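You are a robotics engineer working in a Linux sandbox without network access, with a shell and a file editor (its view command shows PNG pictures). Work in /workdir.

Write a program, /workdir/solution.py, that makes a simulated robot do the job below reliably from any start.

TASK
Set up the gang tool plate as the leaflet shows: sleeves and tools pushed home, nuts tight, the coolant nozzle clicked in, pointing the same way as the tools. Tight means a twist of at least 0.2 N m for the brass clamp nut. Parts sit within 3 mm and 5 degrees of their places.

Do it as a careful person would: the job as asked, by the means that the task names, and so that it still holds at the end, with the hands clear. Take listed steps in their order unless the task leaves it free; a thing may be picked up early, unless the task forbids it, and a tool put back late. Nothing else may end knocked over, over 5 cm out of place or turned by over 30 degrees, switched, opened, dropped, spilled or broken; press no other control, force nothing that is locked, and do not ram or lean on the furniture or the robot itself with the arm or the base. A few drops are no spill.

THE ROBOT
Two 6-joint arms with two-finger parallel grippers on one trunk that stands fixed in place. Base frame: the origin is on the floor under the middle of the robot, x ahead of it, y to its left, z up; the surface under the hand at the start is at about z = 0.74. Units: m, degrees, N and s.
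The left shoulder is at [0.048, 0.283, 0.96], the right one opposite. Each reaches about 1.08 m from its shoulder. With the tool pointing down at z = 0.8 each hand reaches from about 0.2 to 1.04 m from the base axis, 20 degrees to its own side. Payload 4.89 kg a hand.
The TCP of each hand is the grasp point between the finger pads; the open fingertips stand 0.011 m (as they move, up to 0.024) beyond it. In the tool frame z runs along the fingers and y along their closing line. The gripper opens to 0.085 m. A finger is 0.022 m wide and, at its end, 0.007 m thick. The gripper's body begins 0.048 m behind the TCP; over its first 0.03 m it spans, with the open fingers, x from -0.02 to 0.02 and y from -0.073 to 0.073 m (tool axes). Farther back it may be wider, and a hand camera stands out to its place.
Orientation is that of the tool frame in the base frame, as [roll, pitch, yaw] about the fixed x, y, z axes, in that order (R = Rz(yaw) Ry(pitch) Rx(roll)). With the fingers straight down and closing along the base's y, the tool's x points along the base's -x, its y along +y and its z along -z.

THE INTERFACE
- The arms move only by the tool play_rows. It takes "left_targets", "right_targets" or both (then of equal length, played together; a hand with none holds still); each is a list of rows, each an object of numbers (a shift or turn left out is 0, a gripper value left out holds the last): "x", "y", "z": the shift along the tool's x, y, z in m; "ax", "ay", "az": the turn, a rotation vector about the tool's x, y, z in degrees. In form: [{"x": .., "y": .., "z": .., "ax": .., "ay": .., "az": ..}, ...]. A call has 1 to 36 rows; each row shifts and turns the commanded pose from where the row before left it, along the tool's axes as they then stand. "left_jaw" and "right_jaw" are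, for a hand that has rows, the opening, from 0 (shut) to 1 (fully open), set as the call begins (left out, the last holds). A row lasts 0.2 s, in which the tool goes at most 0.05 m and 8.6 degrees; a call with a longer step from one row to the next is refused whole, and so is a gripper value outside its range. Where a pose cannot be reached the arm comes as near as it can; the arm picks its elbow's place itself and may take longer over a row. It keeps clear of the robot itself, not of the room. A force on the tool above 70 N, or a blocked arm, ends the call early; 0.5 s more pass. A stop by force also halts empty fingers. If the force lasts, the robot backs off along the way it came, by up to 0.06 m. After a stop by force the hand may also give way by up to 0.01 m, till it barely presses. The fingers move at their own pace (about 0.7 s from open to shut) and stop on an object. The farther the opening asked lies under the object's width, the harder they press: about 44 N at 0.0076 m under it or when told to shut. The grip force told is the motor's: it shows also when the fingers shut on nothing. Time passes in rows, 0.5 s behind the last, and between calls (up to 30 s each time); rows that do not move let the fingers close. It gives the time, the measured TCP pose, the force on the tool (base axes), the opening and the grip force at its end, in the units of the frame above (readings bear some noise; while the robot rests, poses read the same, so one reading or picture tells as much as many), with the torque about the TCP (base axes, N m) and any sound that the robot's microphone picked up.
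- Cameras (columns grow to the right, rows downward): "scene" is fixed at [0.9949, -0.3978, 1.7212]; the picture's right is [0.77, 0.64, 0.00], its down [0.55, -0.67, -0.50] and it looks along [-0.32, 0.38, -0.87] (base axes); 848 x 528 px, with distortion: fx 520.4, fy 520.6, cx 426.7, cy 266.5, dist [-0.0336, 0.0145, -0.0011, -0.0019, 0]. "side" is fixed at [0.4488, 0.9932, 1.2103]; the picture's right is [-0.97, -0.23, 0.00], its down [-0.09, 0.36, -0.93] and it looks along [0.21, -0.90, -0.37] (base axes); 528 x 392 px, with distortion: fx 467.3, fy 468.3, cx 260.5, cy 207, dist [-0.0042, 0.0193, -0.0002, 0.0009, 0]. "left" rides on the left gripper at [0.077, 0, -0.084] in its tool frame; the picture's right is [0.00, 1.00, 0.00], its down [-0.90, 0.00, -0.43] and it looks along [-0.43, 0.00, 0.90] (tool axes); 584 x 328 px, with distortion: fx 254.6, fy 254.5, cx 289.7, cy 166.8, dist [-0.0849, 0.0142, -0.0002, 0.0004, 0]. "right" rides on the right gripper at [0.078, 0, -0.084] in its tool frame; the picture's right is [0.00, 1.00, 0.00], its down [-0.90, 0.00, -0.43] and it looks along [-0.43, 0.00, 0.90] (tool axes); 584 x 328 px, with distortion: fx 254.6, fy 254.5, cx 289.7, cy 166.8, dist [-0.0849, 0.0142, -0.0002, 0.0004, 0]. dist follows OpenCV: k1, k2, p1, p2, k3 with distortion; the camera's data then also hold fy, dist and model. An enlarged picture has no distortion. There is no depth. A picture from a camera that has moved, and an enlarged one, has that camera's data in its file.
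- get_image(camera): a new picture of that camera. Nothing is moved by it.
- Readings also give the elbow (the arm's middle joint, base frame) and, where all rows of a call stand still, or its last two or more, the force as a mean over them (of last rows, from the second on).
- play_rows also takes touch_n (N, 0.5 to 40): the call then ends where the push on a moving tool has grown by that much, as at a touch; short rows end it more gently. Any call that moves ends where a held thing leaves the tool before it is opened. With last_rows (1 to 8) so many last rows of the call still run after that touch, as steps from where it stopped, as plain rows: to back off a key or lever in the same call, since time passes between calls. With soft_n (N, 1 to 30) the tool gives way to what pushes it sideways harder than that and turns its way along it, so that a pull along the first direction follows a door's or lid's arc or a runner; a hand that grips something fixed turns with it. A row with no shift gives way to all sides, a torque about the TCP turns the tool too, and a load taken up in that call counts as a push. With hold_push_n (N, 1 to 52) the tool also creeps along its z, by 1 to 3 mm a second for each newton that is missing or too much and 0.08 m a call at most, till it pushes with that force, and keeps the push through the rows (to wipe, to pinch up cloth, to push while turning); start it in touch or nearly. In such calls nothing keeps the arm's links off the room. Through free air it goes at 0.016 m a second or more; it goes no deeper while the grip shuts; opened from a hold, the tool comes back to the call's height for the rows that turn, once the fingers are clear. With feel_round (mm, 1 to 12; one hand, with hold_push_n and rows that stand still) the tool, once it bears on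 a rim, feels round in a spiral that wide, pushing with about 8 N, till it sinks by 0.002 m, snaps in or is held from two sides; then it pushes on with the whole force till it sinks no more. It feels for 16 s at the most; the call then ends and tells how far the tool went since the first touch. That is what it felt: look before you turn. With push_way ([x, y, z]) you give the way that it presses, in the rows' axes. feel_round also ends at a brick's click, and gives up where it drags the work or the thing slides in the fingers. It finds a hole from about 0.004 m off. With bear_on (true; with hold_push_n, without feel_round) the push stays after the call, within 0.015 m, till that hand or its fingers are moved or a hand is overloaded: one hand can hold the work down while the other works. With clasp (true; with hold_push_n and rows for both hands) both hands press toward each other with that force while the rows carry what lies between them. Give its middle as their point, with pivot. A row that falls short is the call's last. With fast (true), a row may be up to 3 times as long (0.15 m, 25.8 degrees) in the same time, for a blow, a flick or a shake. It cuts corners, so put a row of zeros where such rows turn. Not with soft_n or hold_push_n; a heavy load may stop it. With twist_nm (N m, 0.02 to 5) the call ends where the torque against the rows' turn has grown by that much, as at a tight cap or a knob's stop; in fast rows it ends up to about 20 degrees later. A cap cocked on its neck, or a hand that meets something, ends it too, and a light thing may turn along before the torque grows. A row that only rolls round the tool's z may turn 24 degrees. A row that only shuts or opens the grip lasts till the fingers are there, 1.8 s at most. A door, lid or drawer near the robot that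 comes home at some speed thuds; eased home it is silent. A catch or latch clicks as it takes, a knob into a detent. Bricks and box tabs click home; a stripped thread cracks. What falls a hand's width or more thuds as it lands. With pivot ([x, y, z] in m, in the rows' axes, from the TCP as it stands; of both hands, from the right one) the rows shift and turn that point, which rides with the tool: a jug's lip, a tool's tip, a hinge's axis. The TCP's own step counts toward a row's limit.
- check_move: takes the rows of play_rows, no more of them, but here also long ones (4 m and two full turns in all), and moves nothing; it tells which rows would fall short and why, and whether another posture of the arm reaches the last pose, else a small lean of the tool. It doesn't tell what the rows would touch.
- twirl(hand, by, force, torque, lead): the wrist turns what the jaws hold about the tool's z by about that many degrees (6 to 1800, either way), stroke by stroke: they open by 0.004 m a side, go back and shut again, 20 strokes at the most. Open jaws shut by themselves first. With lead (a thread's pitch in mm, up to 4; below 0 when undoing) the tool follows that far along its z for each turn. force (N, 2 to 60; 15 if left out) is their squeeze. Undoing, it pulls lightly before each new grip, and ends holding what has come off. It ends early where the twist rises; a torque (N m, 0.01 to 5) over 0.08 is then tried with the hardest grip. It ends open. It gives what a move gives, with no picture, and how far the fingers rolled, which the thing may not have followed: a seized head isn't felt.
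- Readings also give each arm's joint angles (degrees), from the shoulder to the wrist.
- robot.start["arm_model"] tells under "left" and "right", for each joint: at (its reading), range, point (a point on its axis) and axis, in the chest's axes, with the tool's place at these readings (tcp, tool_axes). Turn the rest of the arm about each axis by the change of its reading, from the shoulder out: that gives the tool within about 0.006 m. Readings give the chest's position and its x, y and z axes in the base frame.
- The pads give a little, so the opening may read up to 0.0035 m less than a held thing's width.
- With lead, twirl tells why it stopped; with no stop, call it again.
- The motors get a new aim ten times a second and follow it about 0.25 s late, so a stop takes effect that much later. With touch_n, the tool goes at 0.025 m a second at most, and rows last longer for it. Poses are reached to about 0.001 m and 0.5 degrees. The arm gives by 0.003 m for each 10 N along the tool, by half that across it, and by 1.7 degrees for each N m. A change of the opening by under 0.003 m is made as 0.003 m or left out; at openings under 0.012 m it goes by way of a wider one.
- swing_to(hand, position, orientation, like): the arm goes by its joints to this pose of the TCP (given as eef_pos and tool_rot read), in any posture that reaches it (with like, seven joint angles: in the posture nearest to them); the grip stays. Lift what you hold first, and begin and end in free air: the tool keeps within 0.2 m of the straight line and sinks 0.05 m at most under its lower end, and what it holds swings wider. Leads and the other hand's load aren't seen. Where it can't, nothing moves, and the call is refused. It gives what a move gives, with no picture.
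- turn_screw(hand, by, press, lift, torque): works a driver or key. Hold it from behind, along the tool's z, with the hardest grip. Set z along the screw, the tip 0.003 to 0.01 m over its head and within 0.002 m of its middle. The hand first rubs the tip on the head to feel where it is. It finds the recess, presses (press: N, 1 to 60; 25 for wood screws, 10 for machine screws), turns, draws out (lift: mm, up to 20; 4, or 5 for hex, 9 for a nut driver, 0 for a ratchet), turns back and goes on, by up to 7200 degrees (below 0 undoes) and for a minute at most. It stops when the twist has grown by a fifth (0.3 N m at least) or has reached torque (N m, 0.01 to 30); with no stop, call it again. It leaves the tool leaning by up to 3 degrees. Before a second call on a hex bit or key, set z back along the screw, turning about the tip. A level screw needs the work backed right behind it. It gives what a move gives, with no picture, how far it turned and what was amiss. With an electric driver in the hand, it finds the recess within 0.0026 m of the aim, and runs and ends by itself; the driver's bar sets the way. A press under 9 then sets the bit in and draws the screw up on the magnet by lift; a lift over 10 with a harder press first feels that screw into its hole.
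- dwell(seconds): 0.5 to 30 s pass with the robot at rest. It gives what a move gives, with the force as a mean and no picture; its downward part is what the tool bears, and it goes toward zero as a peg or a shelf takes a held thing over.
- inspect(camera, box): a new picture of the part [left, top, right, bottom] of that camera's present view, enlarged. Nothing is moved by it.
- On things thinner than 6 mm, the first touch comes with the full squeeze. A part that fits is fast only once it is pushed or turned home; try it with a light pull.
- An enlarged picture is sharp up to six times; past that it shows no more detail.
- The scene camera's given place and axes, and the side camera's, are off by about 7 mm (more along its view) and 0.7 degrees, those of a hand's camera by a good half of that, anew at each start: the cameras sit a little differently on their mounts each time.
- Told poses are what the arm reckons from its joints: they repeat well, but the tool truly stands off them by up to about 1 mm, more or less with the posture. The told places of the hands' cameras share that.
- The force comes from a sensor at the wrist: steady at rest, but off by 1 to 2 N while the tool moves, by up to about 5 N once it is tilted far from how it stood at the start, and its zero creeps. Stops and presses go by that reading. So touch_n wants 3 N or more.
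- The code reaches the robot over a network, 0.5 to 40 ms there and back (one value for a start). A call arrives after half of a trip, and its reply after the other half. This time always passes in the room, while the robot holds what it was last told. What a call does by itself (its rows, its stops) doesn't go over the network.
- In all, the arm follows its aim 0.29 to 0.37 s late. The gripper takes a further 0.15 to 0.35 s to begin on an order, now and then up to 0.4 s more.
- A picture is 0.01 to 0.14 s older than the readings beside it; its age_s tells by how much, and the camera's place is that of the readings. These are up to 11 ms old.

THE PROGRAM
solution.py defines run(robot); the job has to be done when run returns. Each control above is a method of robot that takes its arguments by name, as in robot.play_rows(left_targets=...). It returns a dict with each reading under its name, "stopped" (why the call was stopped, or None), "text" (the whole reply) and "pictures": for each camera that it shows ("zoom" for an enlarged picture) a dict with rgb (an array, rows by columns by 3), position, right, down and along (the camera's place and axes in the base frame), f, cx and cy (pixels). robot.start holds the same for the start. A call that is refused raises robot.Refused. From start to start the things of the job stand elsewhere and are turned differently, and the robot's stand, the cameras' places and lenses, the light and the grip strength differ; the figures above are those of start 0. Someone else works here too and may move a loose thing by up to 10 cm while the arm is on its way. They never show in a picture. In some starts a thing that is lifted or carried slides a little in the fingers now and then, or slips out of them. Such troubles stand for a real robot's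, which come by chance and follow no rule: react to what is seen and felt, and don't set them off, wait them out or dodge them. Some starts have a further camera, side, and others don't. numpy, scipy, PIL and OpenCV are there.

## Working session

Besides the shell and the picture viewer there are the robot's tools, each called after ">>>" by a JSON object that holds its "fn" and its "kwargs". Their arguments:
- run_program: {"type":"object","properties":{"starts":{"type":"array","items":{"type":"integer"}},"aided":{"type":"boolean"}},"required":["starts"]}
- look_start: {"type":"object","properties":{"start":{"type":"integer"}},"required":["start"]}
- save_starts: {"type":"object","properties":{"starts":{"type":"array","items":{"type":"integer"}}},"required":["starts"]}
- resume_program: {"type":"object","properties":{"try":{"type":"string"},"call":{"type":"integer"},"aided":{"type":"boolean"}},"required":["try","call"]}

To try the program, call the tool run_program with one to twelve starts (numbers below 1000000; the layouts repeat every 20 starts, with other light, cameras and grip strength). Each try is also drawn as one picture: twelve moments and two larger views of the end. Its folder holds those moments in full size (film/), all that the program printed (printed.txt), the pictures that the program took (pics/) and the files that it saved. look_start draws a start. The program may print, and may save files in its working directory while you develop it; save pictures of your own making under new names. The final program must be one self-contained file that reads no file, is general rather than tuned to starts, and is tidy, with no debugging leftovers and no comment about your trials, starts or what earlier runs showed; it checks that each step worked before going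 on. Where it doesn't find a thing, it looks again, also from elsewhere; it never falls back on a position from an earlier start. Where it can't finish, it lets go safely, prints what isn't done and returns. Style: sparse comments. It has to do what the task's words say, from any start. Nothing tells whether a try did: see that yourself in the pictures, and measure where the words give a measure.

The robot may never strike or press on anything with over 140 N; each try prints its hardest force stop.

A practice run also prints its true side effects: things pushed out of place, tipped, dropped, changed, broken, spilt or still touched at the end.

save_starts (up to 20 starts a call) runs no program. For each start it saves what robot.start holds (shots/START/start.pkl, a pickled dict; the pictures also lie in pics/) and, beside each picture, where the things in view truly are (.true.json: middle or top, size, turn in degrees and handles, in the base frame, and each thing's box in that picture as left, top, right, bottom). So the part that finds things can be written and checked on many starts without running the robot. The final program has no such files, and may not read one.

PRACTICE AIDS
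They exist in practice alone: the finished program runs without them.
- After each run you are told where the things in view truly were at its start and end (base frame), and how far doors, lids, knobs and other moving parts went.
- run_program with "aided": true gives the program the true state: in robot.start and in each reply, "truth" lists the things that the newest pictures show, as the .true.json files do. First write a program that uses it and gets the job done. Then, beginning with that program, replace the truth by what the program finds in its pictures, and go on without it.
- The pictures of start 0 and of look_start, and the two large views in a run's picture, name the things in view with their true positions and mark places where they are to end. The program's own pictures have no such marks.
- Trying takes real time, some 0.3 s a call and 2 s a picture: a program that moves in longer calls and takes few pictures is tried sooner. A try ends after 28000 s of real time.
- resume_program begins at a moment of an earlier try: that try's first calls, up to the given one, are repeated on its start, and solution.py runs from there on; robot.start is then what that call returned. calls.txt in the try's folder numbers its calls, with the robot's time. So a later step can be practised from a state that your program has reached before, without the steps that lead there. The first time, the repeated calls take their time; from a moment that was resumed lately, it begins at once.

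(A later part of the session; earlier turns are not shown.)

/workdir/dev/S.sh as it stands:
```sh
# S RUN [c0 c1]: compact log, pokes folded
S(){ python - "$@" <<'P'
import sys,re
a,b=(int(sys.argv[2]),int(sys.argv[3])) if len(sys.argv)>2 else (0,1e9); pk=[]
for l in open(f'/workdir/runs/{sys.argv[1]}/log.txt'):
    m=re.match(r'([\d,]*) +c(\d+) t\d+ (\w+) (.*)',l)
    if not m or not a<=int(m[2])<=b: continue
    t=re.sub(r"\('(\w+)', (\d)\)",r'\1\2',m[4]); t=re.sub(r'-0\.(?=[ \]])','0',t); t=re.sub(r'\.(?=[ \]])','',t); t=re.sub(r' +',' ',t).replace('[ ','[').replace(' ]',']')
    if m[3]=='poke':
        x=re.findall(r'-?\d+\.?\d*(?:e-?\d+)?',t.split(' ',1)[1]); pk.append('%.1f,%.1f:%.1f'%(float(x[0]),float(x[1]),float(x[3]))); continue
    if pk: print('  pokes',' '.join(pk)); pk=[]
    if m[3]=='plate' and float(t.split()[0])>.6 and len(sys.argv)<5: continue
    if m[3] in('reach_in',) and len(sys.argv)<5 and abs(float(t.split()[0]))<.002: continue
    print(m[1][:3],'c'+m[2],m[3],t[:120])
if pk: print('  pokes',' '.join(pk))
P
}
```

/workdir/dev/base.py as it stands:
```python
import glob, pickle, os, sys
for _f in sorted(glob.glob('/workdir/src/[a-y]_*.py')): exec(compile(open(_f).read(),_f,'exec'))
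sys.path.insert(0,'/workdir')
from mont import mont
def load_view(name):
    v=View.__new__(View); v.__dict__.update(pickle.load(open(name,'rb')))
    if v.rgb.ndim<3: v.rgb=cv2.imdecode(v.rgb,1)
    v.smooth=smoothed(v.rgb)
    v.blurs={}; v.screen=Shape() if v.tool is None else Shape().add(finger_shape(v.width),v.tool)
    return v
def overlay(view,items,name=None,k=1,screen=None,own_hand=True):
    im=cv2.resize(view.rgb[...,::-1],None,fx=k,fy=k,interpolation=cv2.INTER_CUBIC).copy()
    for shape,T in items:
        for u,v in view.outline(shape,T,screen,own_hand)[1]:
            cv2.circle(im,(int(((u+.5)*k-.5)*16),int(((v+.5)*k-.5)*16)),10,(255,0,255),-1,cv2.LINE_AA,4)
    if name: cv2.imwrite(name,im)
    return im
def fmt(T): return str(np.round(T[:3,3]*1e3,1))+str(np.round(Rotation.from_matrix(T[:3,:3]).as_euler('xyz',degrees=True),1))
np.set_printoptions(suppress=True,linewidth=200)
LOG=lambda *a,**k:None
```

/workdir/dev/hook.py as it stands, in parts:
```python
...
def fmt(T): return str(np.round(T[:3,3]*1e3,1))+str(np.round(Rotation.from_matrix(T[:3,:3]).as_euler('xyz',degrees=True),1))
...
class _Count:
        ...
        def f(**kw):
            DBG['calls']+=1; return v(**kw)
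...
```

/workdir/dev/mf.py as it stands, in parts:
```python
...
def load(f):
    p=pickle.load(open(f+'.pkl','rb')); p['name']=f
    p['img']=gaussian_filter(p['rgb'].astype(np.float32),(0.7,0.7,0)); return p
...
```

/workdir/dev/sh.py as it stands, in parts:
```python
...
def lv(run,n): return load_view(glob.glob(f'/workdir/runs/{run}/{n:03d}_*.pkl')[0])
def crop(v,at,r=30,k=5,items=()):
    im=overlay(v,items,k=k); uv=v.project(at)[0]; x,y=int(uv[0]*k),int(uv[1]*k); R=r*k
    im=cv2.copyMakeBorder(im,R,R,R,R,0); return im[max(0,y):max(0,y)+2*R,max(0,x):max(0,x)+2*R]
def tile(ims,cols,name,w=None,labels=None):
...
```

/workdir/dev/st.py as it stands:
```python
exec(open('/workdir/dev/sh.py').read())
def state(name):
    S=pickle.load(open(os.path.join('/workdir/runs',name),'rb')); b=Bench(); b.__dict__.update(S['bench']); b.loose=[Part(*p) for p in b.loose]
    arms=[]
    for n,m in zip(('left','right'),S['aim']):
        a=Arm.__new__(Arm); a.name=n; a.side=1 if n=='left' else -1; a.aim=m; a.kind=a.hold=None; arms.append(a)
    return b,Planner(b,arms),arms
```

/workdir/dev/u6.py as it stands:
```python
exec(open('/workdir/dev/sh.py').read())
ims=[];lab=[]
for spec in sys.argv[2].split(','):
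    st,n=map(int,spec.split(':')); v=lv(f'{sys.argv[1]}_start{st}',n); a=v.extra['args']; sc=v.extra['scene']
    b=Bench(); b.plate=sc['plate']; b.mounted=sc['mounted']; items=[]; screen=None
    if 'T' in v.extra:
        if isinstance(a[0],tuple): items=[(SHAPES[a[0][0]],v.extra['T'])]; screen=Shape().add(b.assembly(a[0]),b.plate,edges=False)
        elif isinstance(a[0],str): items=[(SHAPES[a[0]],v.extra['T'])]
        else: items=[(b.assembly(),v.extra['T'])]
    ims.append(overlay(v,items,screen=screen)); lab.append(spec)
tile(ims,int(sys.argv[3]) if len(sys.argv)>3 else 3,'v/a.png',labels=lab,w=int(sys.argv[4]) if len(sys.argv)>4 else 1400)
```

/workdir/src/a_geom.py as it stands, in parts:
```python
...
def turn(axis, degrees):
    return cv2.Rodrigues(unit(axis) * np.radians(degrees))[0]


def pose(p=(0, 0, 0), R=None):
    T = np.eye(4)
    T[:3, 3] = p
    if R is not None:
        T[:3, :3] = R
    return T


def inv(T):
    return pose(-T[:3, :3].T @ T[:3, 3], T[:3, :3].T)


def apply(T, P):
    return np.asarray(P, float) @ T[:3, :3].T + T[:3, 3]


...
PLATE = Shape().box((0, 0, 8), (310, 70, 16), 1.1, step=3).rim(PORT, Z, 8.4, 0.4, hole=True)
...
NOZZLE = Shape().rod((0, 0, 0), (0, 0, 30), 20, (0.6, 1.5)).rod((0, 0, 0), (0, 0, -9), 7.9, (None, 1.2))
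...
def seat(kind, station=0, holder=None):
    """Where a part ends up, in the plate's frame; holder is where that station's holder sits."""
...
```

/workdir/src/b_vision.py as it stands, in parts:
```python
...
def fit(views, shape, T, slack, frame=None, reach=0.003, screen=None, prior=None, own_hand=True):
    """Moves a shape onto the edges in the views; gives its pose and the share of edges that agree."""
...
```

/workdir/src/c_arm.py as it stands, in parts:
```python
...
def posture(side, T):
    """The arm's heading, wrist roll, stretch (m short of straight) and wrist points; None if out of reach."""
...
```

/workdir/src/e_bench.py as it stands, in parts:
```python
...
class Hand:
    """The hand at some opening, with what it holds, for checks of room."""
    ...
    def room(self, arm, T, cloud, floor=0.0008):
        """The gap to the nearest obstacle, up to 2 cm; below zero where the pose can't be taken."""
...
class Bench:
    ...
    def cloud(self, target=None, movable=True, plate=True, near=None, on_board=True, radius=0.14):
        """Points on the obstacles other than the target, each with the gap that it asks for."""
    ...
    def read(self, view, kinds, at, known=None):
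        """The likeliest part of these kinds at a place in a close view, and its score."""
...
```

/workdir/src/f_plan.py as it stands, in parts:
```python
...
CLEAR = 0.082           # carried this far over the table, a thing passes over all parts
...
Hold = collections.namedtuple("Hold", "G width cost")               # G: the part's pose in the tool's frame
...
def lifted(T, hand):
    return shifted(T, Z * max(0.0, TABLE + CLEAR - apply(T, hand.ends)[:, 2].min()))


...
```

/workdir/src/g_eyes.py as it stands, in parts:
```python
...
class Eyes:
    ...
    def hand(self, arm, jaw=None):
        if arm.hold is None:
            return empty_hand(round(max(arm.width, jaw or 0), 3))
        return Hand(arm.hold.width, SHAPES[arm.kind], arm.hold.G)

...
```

```bash
cd /workdir && . dev/S.sh; for s in 0 34 21 33; do echo == $s; S 019_start$s 61 900 | grep -v -E "survey" | cut -c1-170; done
```

```text
== 0
031 c63 identify ['nozzle'] [0.614 0.404 0.749] nozzle[628.9 341.4 750][-89.9 7.7 19.6]0.74 0.76
032 c67 near nozzle 0.899 [-0.1 -0.2 0][-1 -0.3 0]
 c74 closed nozzle 0.0122 [-0.1 0 1.8][0 -0.1 0]
033 c77 held nozzle 0.164 [0.1 0 0.4][-2.4 0 -0.5]
 c77 trouble nozzle0 the nozzle sits oddly in the fingers
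034 c79 held nozzle 0.193 [0 0 0.5][-1.8 0 -0.4]
036 c86 measure nozzle0 0.13 0 [0 0 9][0 0 0.5]
037 c89 identify ['nozzle', 'blue'] [0.554 0.463 0.755] nozzle[574.1 402.9 750][-90 8.1 23.2]0.74 0.611
 c112 detour nozzle left [581 489.7 762.7][-180 -58 -156.8] [564.2 488.2 783.2][-180 53.1 150]
050 c115 identify ['nozzle'] [0.555 0.464 0.749] nozzle[575 402.7 750][-89.8 7.6 23.7]0.74 0.837
051 c119 near nozzle 0.887 [-0.1 -0.5 0][0.3 -1 0.2]
 c126 closed nozzle 0.0115 [-0.4 0 -0.1][0 0 0]
052 c129 held nozzle 0.828 [0.9 0.1 4.2][-0.9 24 2.2]
 c130 trouble nozzle0 something is in the way of laying the nozzle down
 c130 recovery no clear way for the left hand
 c130 recovery no clear way for the left hand
 c130 recovery no clear way for the left hand
 c130 trouble nozzle0 no clear way for the left hand
 c130 recovery no clear way for the left hand
 c130 recovery no clear way for the left hand
 c130 recovery no clear way for the left hand
 c130 trouble <<run_path>.Arm object at 0x7fa33812a510> no clear way for the left hand
 c130 recovery no clear way for the left hand
 c130 recovery no clear way for the left hand
 c130 recovery no clear way for the left hand
== 34
 c66 closed plate 0.0699 [0 0 -0.1][0 0 0]
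 c69 carried None [560.3 -124.7 740][0 0 25.7]
 c73 moved nozzle0 the plate has been moved to where there is room
 c73 pick nozzle0 left 1.47
033 c76 identify ['nozzle'] [0.662 0.208 0.748] nozzle[656.7 142.3 750][91.1 8.4 169]0.74 0.924
034 c80 near nozzle 0.878 [0 0.3 0][0 0 0.1]
 c87 closed nozzle 0.0195 [0 0 0][0 0.1 0]
035 c91 held nozzle 0.865 [0.1 -0.1 0.1][-0.2 0 0.2]
  pokes -0.4,0.6:0.8 -0.3,-1.1:-0.2 -0.4,0.8:1.9 -0.6,0.7:3.3 -0.4,0.9:5.8
 c109 push nozzle0 10 [-0.6 0.7 -0.3][-0.5 -0.1 -0.1] [-1.3 0.5 1.7] True
038 c113 measure nozzle0 0.911 0.794 [0 0 -0.3][0 0 6]
 c113 trouble nozzle0 the nozzle isn't home
040 c117 measure nozzle0 0.601 0.67 [-0.1 0.1 -1.8][-0.1 -0.2 4.1]
 c127 closed nozzle 0.0195 [0.1 0 0.2][0 0 0]
 c129 push nozzle0 10 [-0.8 -0.2 -1.8][0.3 -0.1 0] [1.6 0.7 0.8] False
 c130 push nozzle0 16 [-0.9 -0.2 -1.8][0.1 -0.2 0] [0.9 2 16.6] False
 c131 push nozzle0 22 [-1 -0.3 -2][-0.2 -0.2 -0.1] [-0.7 0.4 3.8] False
 c132 push nozzle0 28 [-0.9 -0.3 -2.1][-0.1 -0.3 0.1] [-1.4 2.1 26.8] False
 c133 push nozzle0 34 [-0.5 -0.4 -4.6][-0.7 -0.1 0.1] [-8.6 7.3 53.8] False
 c134 push nozzle0 40 [-0.4 -0.4 -4.6][-1.3 -0.1 0.2] [-3.7 1.1 6.5] False
 c135 pull None [-0.3 -0.3 -3.4][-0.8 0 0.1] [-2.2 -0.1 -6.5]
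 c136 trouble nozzle0 the nozzle hasn't clicked in
042 c149 identify ['nozzle', 'blue'] [0.793 -0.191 0.755] blue[795.8 -209.6 750][0.5 89.8 -76.5]0.74 0.316
043 c152 identify ['nozzle', 'blue'] [0.807 -0.182 0.755] blue[814.4 -198.9 750][-180 89.3 115.2]0.74 0.341
044 c160 identify ['nozzle', 'blue'] [0.803 -0.07 0.755] nozzle[777.7 -115.8 750][-90 8 -23.9]0.74 0.355
045 c163 identify ['nozzle', 'blue'] [0.788 -0.079 0.755] blue[790.1 -65.7 750][-178.9 89.9 -84.3]0.74 0.352
046 c166 identify ['nozzle', 'blue'] [0.795 -0.14 0.755] blue[792.8 -139.7 749.9][-0.5 87.9 -59.3]0.74 0.347
047 c169 identify ['nozzle', 'blue'] [0.81 -0.139 0.755] blue[810.3 -139.6 750][-0.1 87.2 -54.7]0.74 0.346
060 c183 identify ['nozzle', 'blue'] [0.807 -0.165 0.755] blue[811.1 -182.5 750][-179.8 88.5 109.7]0.74 0.326
061 c188 identify ['nozzle', 'blue'] [0.836 -0.161 0.755] blue[835.5 -158.1 750][0.1 89.3 123.1]0.74 0.266
062 c198 identify ['nozzle', 'blue'] [0.805 -0.101 0.755] nozzle[745.6 -107.1 750][90 8 95]0.74 0.406
063 c201 identify ['nozzle', 'blue'] [0.811 -0.167 0.755] blue[814.9 -182.1 750][179.9 89.2 107.2]0.74 0.313
079 c208 measure nozzle0 0.35 0.565 [0 0 -1][0 0 6.3]
080 c218 identify ['nozzle', 'blue'] [0.793 -0.188 0.755] blue[795.3 -205.7 750][-0.5 89.3 -73.1]0.74 0.352
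081 c221 identify ['nozzle', 'blue'] [0.806 -0.181 0.755] blue[810.8 -200 750][1.7 90 -70.9]0.74 0.37
082 c229 identify ['nozzle', 'blue'] [0.803 -0.07 0.755] nozzle[779 -114.9 750][-90 8 -21.1]0.74 0.289
083 c232 identify ['nozzle', 'blue'] [0.788 -0.078 0.755] nozzle[777.6 -136.1 750][90.5 8.1 162.4]0.74 0.441
084 c235 identify ['nozzle', 'blue'] [0.795 -0.141 0.755] blue[788.6 -136.4 766][0.3 89.8 -88.5]0.756 0.293
085 c238 identify ['nozzle', 'blue'] [0.811 -0.14 0.755] blue[810.3 -138.9 750.1][0 87.9 -54.1]0.74 0.407
098 c252 identify ['nozzle', 'blue'] [0.808 -0.166 0.755] blue[804.5 -175.1 766][0 89.4 -71.9]0.756 0.351
099 c257 identify ['nozzle', 'blue'] [0.838 -0.162 0.755] nozzle[862.7 -210.6 750][90.1 8 -161.6]0.74 0.384
100 c267 identify ['nozzle', 'blue'] [0.804 -0.101 0.755] nozzle[745.5 -107.4 750][90 8 95]0.74 0.436
101 c270 identify ['nozzle', 'blue'] [0.81 -0.167 0.755] blue[812.7 -174.1 750][0 88.9 -59.7]0.74 0.347
 c274 trouble nozzle0 the nozzle or the plate is not to be seen
== 21
029 c62 identify ['nut', 'yellow'] [0.615 0.257 0.755] nut[618.1 255.8 739.9][0 0 0]0.74 0.876
 c89 detour nozzle left [837.2 408 767.2][180 0 174.4] [820.8 445.5 767.3][-180 0.3 120]
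044 c92 identify ['nozzle'] [0.885 0.41 0.749] nozzle[822.5 408.4 750][90.1 7.9 84.6]0.74 0.916
045 c96 near nozzle 0.82 [-0.5 0.3 0][0 0.3 0.3]
 c103 closed nozzle 0.0195 [0.1 0 0][0 -0.3 0]
046 c106 held nozzle 0.877 [0.1 -0.1 0][0 0.1 0]
 c111 moved nozzle0 a part has been laid somewhere else
 c111 pick nozzle0 left 1.3
047 c113 identify ['nozzle'] [0.85 0.408 0.749] nozzle[812.9 459.7 750][90 8 30.1]0.74 0.937
048 c117 near nozzle 0.855 [0 -0.1 0][0.1 0 0.2]
 c122 closed nozzle 0.0195 [0.6 0 0.1][0 0.4 0]
049 c125 held nozzle 0.778 [0.1 -0.2 0.2][-0.2 0 0.2]
  pokes -0.3,-0.1:0.1 -0.0,0.5:2.1 -0.0,0.4:4.0 -0.1,0.5:5.7
 c137 push nozzle0 10 [-0.1 0.4 -0.8][-0.5 0 0.2] [-0.5 -1 0] True
052 c141 measure nozzle0 0.937 0.739 [-0.1 0 -0.8][0 0.1 0]
054 c143 measure nozzle0 0.955 0.79 [0 -0.1 -1.5][0.1 -0.2 0.5]
== 33
030 c62 identify ['nozzle'] [1.002 0.443 0.749] nozzle[992.2 379.5 750][89.3 8 163.4]0.74 0.867
031 c66 near nozzle 0.763 [1 0 0][0.4 -0.3 0.3]
 c71 closed nozzle 0.0124 [0.2 0 0.1][0 -0.3 0]
032 c74 held nozzle 0.32 [-8.7 0 -0.5][-2.7 -28 -1]
 c74 trouble nozzle0 the nozzle sits oddly in the fingers
033 c76 held nozzle 0.321 [-8.6 0 -0.8][-0.8 -23.9 0.1]
035 c83 measure nozzle0 0.17 0 [0 0 3.5][0 0 12.3]
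036 c88 identify ['nozzle', 'blue'] [0.807 0.359 0.755] nozzle[790.5 301.6 750][89.3 7.8 155.9]0.74 0.856
 c109 pick nozzle0 left 1.56
049 c112 identify ['nozzle'] [0.81 0.363 0.75] nozzle[792.4 301.3 750][89.4 7.8 155.4]0.74 0.929
050 c116 near nozzle 0.94 [-0.4 -0.3 0][0 0 0.1]
 c123 closed nozzle 0.02 [-0.3 0 -0.6][0 0.1 0]
051 c126 held nozzle 0.884 [0 -0.1 0.1][0 0 0]
  pokes 0.7,-0.2:1.6 0.7,-0.5:3.4 0.6,-0.2:5.3
 c135 push nozzle0 10 [0.4 -0.7 -0.5][-0.9 -0.1 0.1] [0.2 1.4 -0.1] True
054 c139 measure nozzle0 0.931 0.792 [0 0 -0.7][0 0 0]
056 c141 measure nozzle0 0.968 0.802 [-0.1 -0.1 -0.1][0.1 -0.4 0.6]
```

```bash
cd /workdir && python dev/u6.py 019 34:38,34:40,0:33,0:51,0:52,33:32 3 1600
```

```text
(no output)
```

View /workdir/v/a.png

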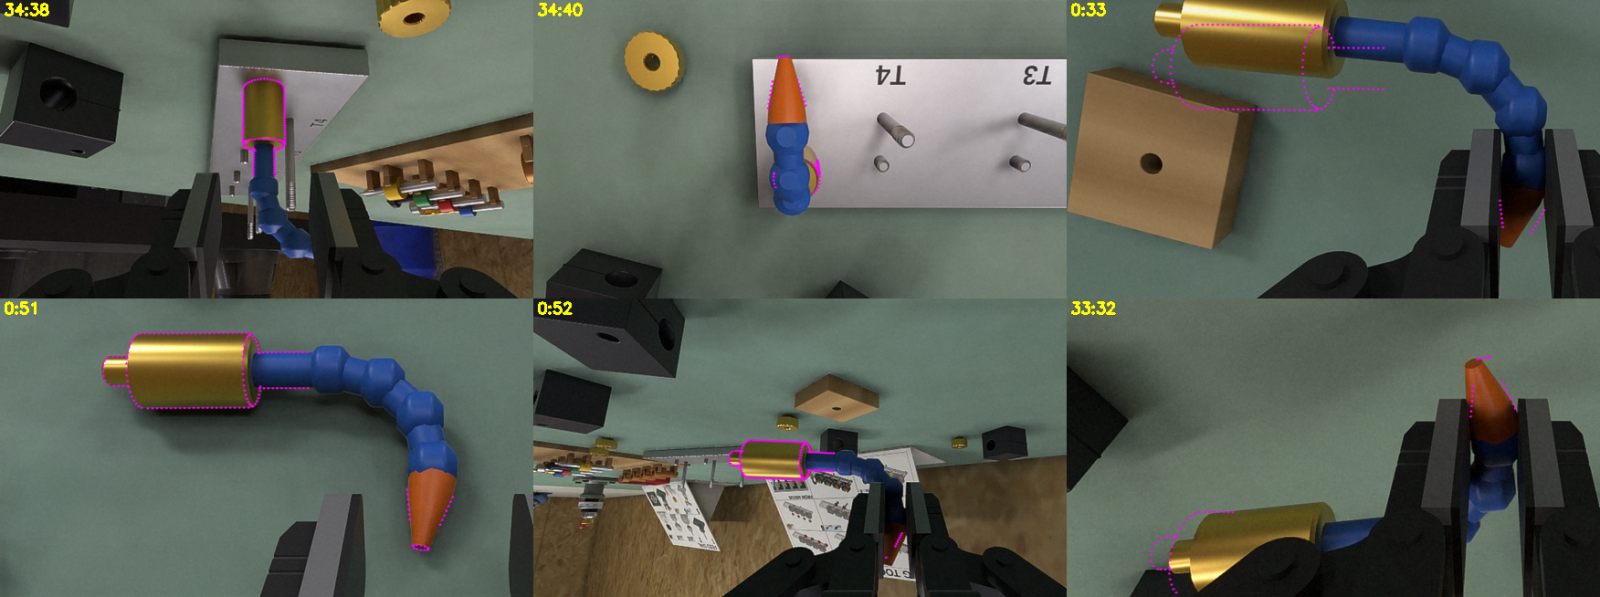

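```bash
cd /workdir && tail -4 runs/019_start0/calls.txt; cat > /tmp/a.py <<'E'
exec(open('/workdir/dev/st.py').read())
b,pl,arms=state('019_start0/state_130.pkl'); S=pickle.load(open('/workdir/runs/019_start0/state_130.pkl','rb'))
a=arms[0]; a.kind='nozzle'; a.hold=Hold(*S['load'][0][1]); hand=Hand(a.hold.width,NOZZLE,a.hold.G)
print(fmt(a.aim),posture(1,a.aim)[:3], apply(a.aim,hand.ends)[:,2].min(),apply(a.aim,hand.body)[:,2].min())
T=lifted(a.aim,hand); print(fmt(T),hand.room(a,T,b.cloud(),CLEAR-.006))
v=lv('019_start0',52); print(fmt(v.tool))
E
python /tmp/a.py; python - <<'E'
import cv2
im=cv2.imread('/workdir/runs/019_start0/film.png'); print(im.shape); cv2.imwrite('/workdir/v/a.png',im[int(im.shape[0]*0.6):])
E
```

```text
127 157.8 s play_rows
128 164.5 s play_rows
129 164.5 s inspect
130 168.4 s play_rows
(1000, 1280, 3)Traceback (most recent call last):
  File "/tmp/a.py", line 4, in <module>
    print(fmt(a.aim),posture(1,a.aim)[:3], apply(a.aim,hand.ends)[:,2].min(),apply(a.aim,hand.body)[:,2].min())
                     ~~~~~~~~~~~~~~~~^^^^
TypeError: 'NoneType' object is not subscriptable
```

View /workdir/v/a.png

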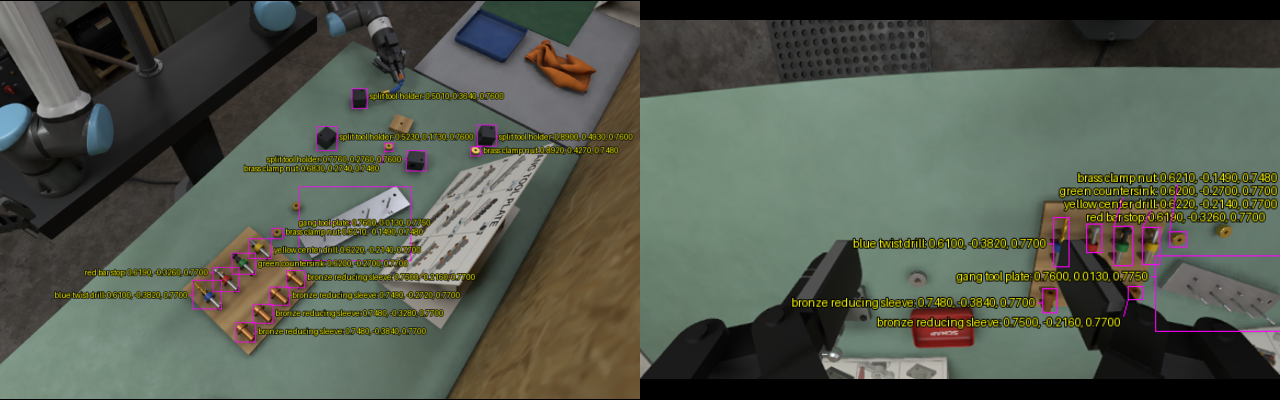

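```bash
cd /workdir && grep calibrate runs/019_start34/log.txt runs/019_start21/log.txt runs/019_start33/log.txt | cut -c1-120; . dev/S.sh; S 019_start34 90 118 v | cut -c1-140; grep poke runs/019_start34/log.txt; cat > /tmp/a.py <<'E'
exec(open('/workdir/dev/sh.py').read())
ims=[]
for r,n in (('019_start34',40),('019_start21',54),('019_start33',56)):
    v=lv(r,n); sc=v.extra['scene']; goal=sc['plate']@seat('nozzle')
    T,s=max((fit([v],NOZZLE,goal@pose(R=turn(X,a)@turn(Z,b)),(.5,.5,1,2,2,5),goal[:3,:3],0.002) for a in (-2,0,2) for b in (-3,0,3)),key=lambda f:f[1])
    print(r,s,fmt(inv(goal)@T),fmt(v.tool)); ims.append(crop(v,apply(goal,(0.02,0,.06)),110,2,[(NOZZLE,T),(PLATE,sc['plate'])]))
tile(ims,3,'v/a.png')
E
python /tmp/a.py
```

```text
runs/019_start34/log.txt:    c8 t8 calibrate left [-0.3  4.   1.3][0.5 0.3 0.2]
runs/019_start34/log.txt:    c16 t18 calibrate right [ 1.4 -3.3  7.4][-0.1  0.2  0.3]
runs/019_start21/log.txt:    c8 t9 calibrate left [-0.2  2.4  4.2][ 0.  -0.2 -0. ]
runs/019_start21/log.txt:    c16 t20 calibrate right [ 0.2  1.6 -3.1][ 0.2 -0.5 -0.2]
runs/019_start33/log.txt:    c8 t8 calibrate left [ 0.8 -2.2 -1.8][0.3 0.2 0.1]
runs/019_start33/log.txt:    c16 t18 calibrate right [ 2.7 -1.6  0.7][0.4 0.3 0.1]
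035 c91 held nozzle 0.865 [0.1 -0.1 0.1][-0.2 0 0.2]
036 c91 plate 0.961 [-1.1 -1.3 0][0 0 0.3]
  pokes -0.4,0.6:0.8 -0.3,-1.1:-0.2 -0.4,0.8:1.9 -0.6,0.7:3.3 -0.4,0.9:5.8
 c109 push nozzle0 10 [-0.6 0.7 -0.3][-0.5 -0.1 -0.1] [-1.3 0.5 1.7] True
037 c113 plate 0.905 [0.5 -0.1 0][0 0 0]
038 c113 measure nozzle0 0.911 0.794 [0 0 -0.3][0 0 6]
 c113 trouble nozzle0 the nozzle isn't home
039 c117 plate 0.691 [-0.8 0.3 0][0 0 -0.1]
040 c117 measure nozzle0 0.601 0.67 [-0.1 0.1 -1.8][-0.1 -0.2 4.1]
    c97 t127 poke ('nozzle', 0) [-0.36   0.608  0.   ] 0.827 5 [1.7 0.4 0.3]
    c102 t134 poke ('nozzle', 0) [-0.269 -1.138  0.   ] -0.228 5 [-1.  -0.6  1.7]
    c106 t141 poke ('nozzle', 0) [-0.39  0.76  0.  ] 1.9 5 [-1.2 -0.1  1.4]
    c107 t142 poke ('nozzle', 0) [-0.611  0.74   0.   ] 3.29 14 [-4.2  3.2 13.9]
    c108 t144 poke ('nozzle', 0) [-0.438  0.872  0.   ] 5.81 24 [-4.7  4.5 25.4]
019_start34 0.9006952510785344 [ 0.1 -0.  -0.2][-1.6 -0.6  1.1] [665.  -39.4 888.9][179.9   0.1 -64.1]
019_start21 0.9577444652524183 [ 0.2  0.  -0.6][ 0.4 -0.4  0.9] [ 665.2 -117.6  889.4][-180.     0.3  103.2]
019_start33 0.9581449054067549 [ 0.   0.  -0.2][ 0.5 -0.6  1.3] [655.9 -50.6 889.3][179.9   0.   87.5]
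```

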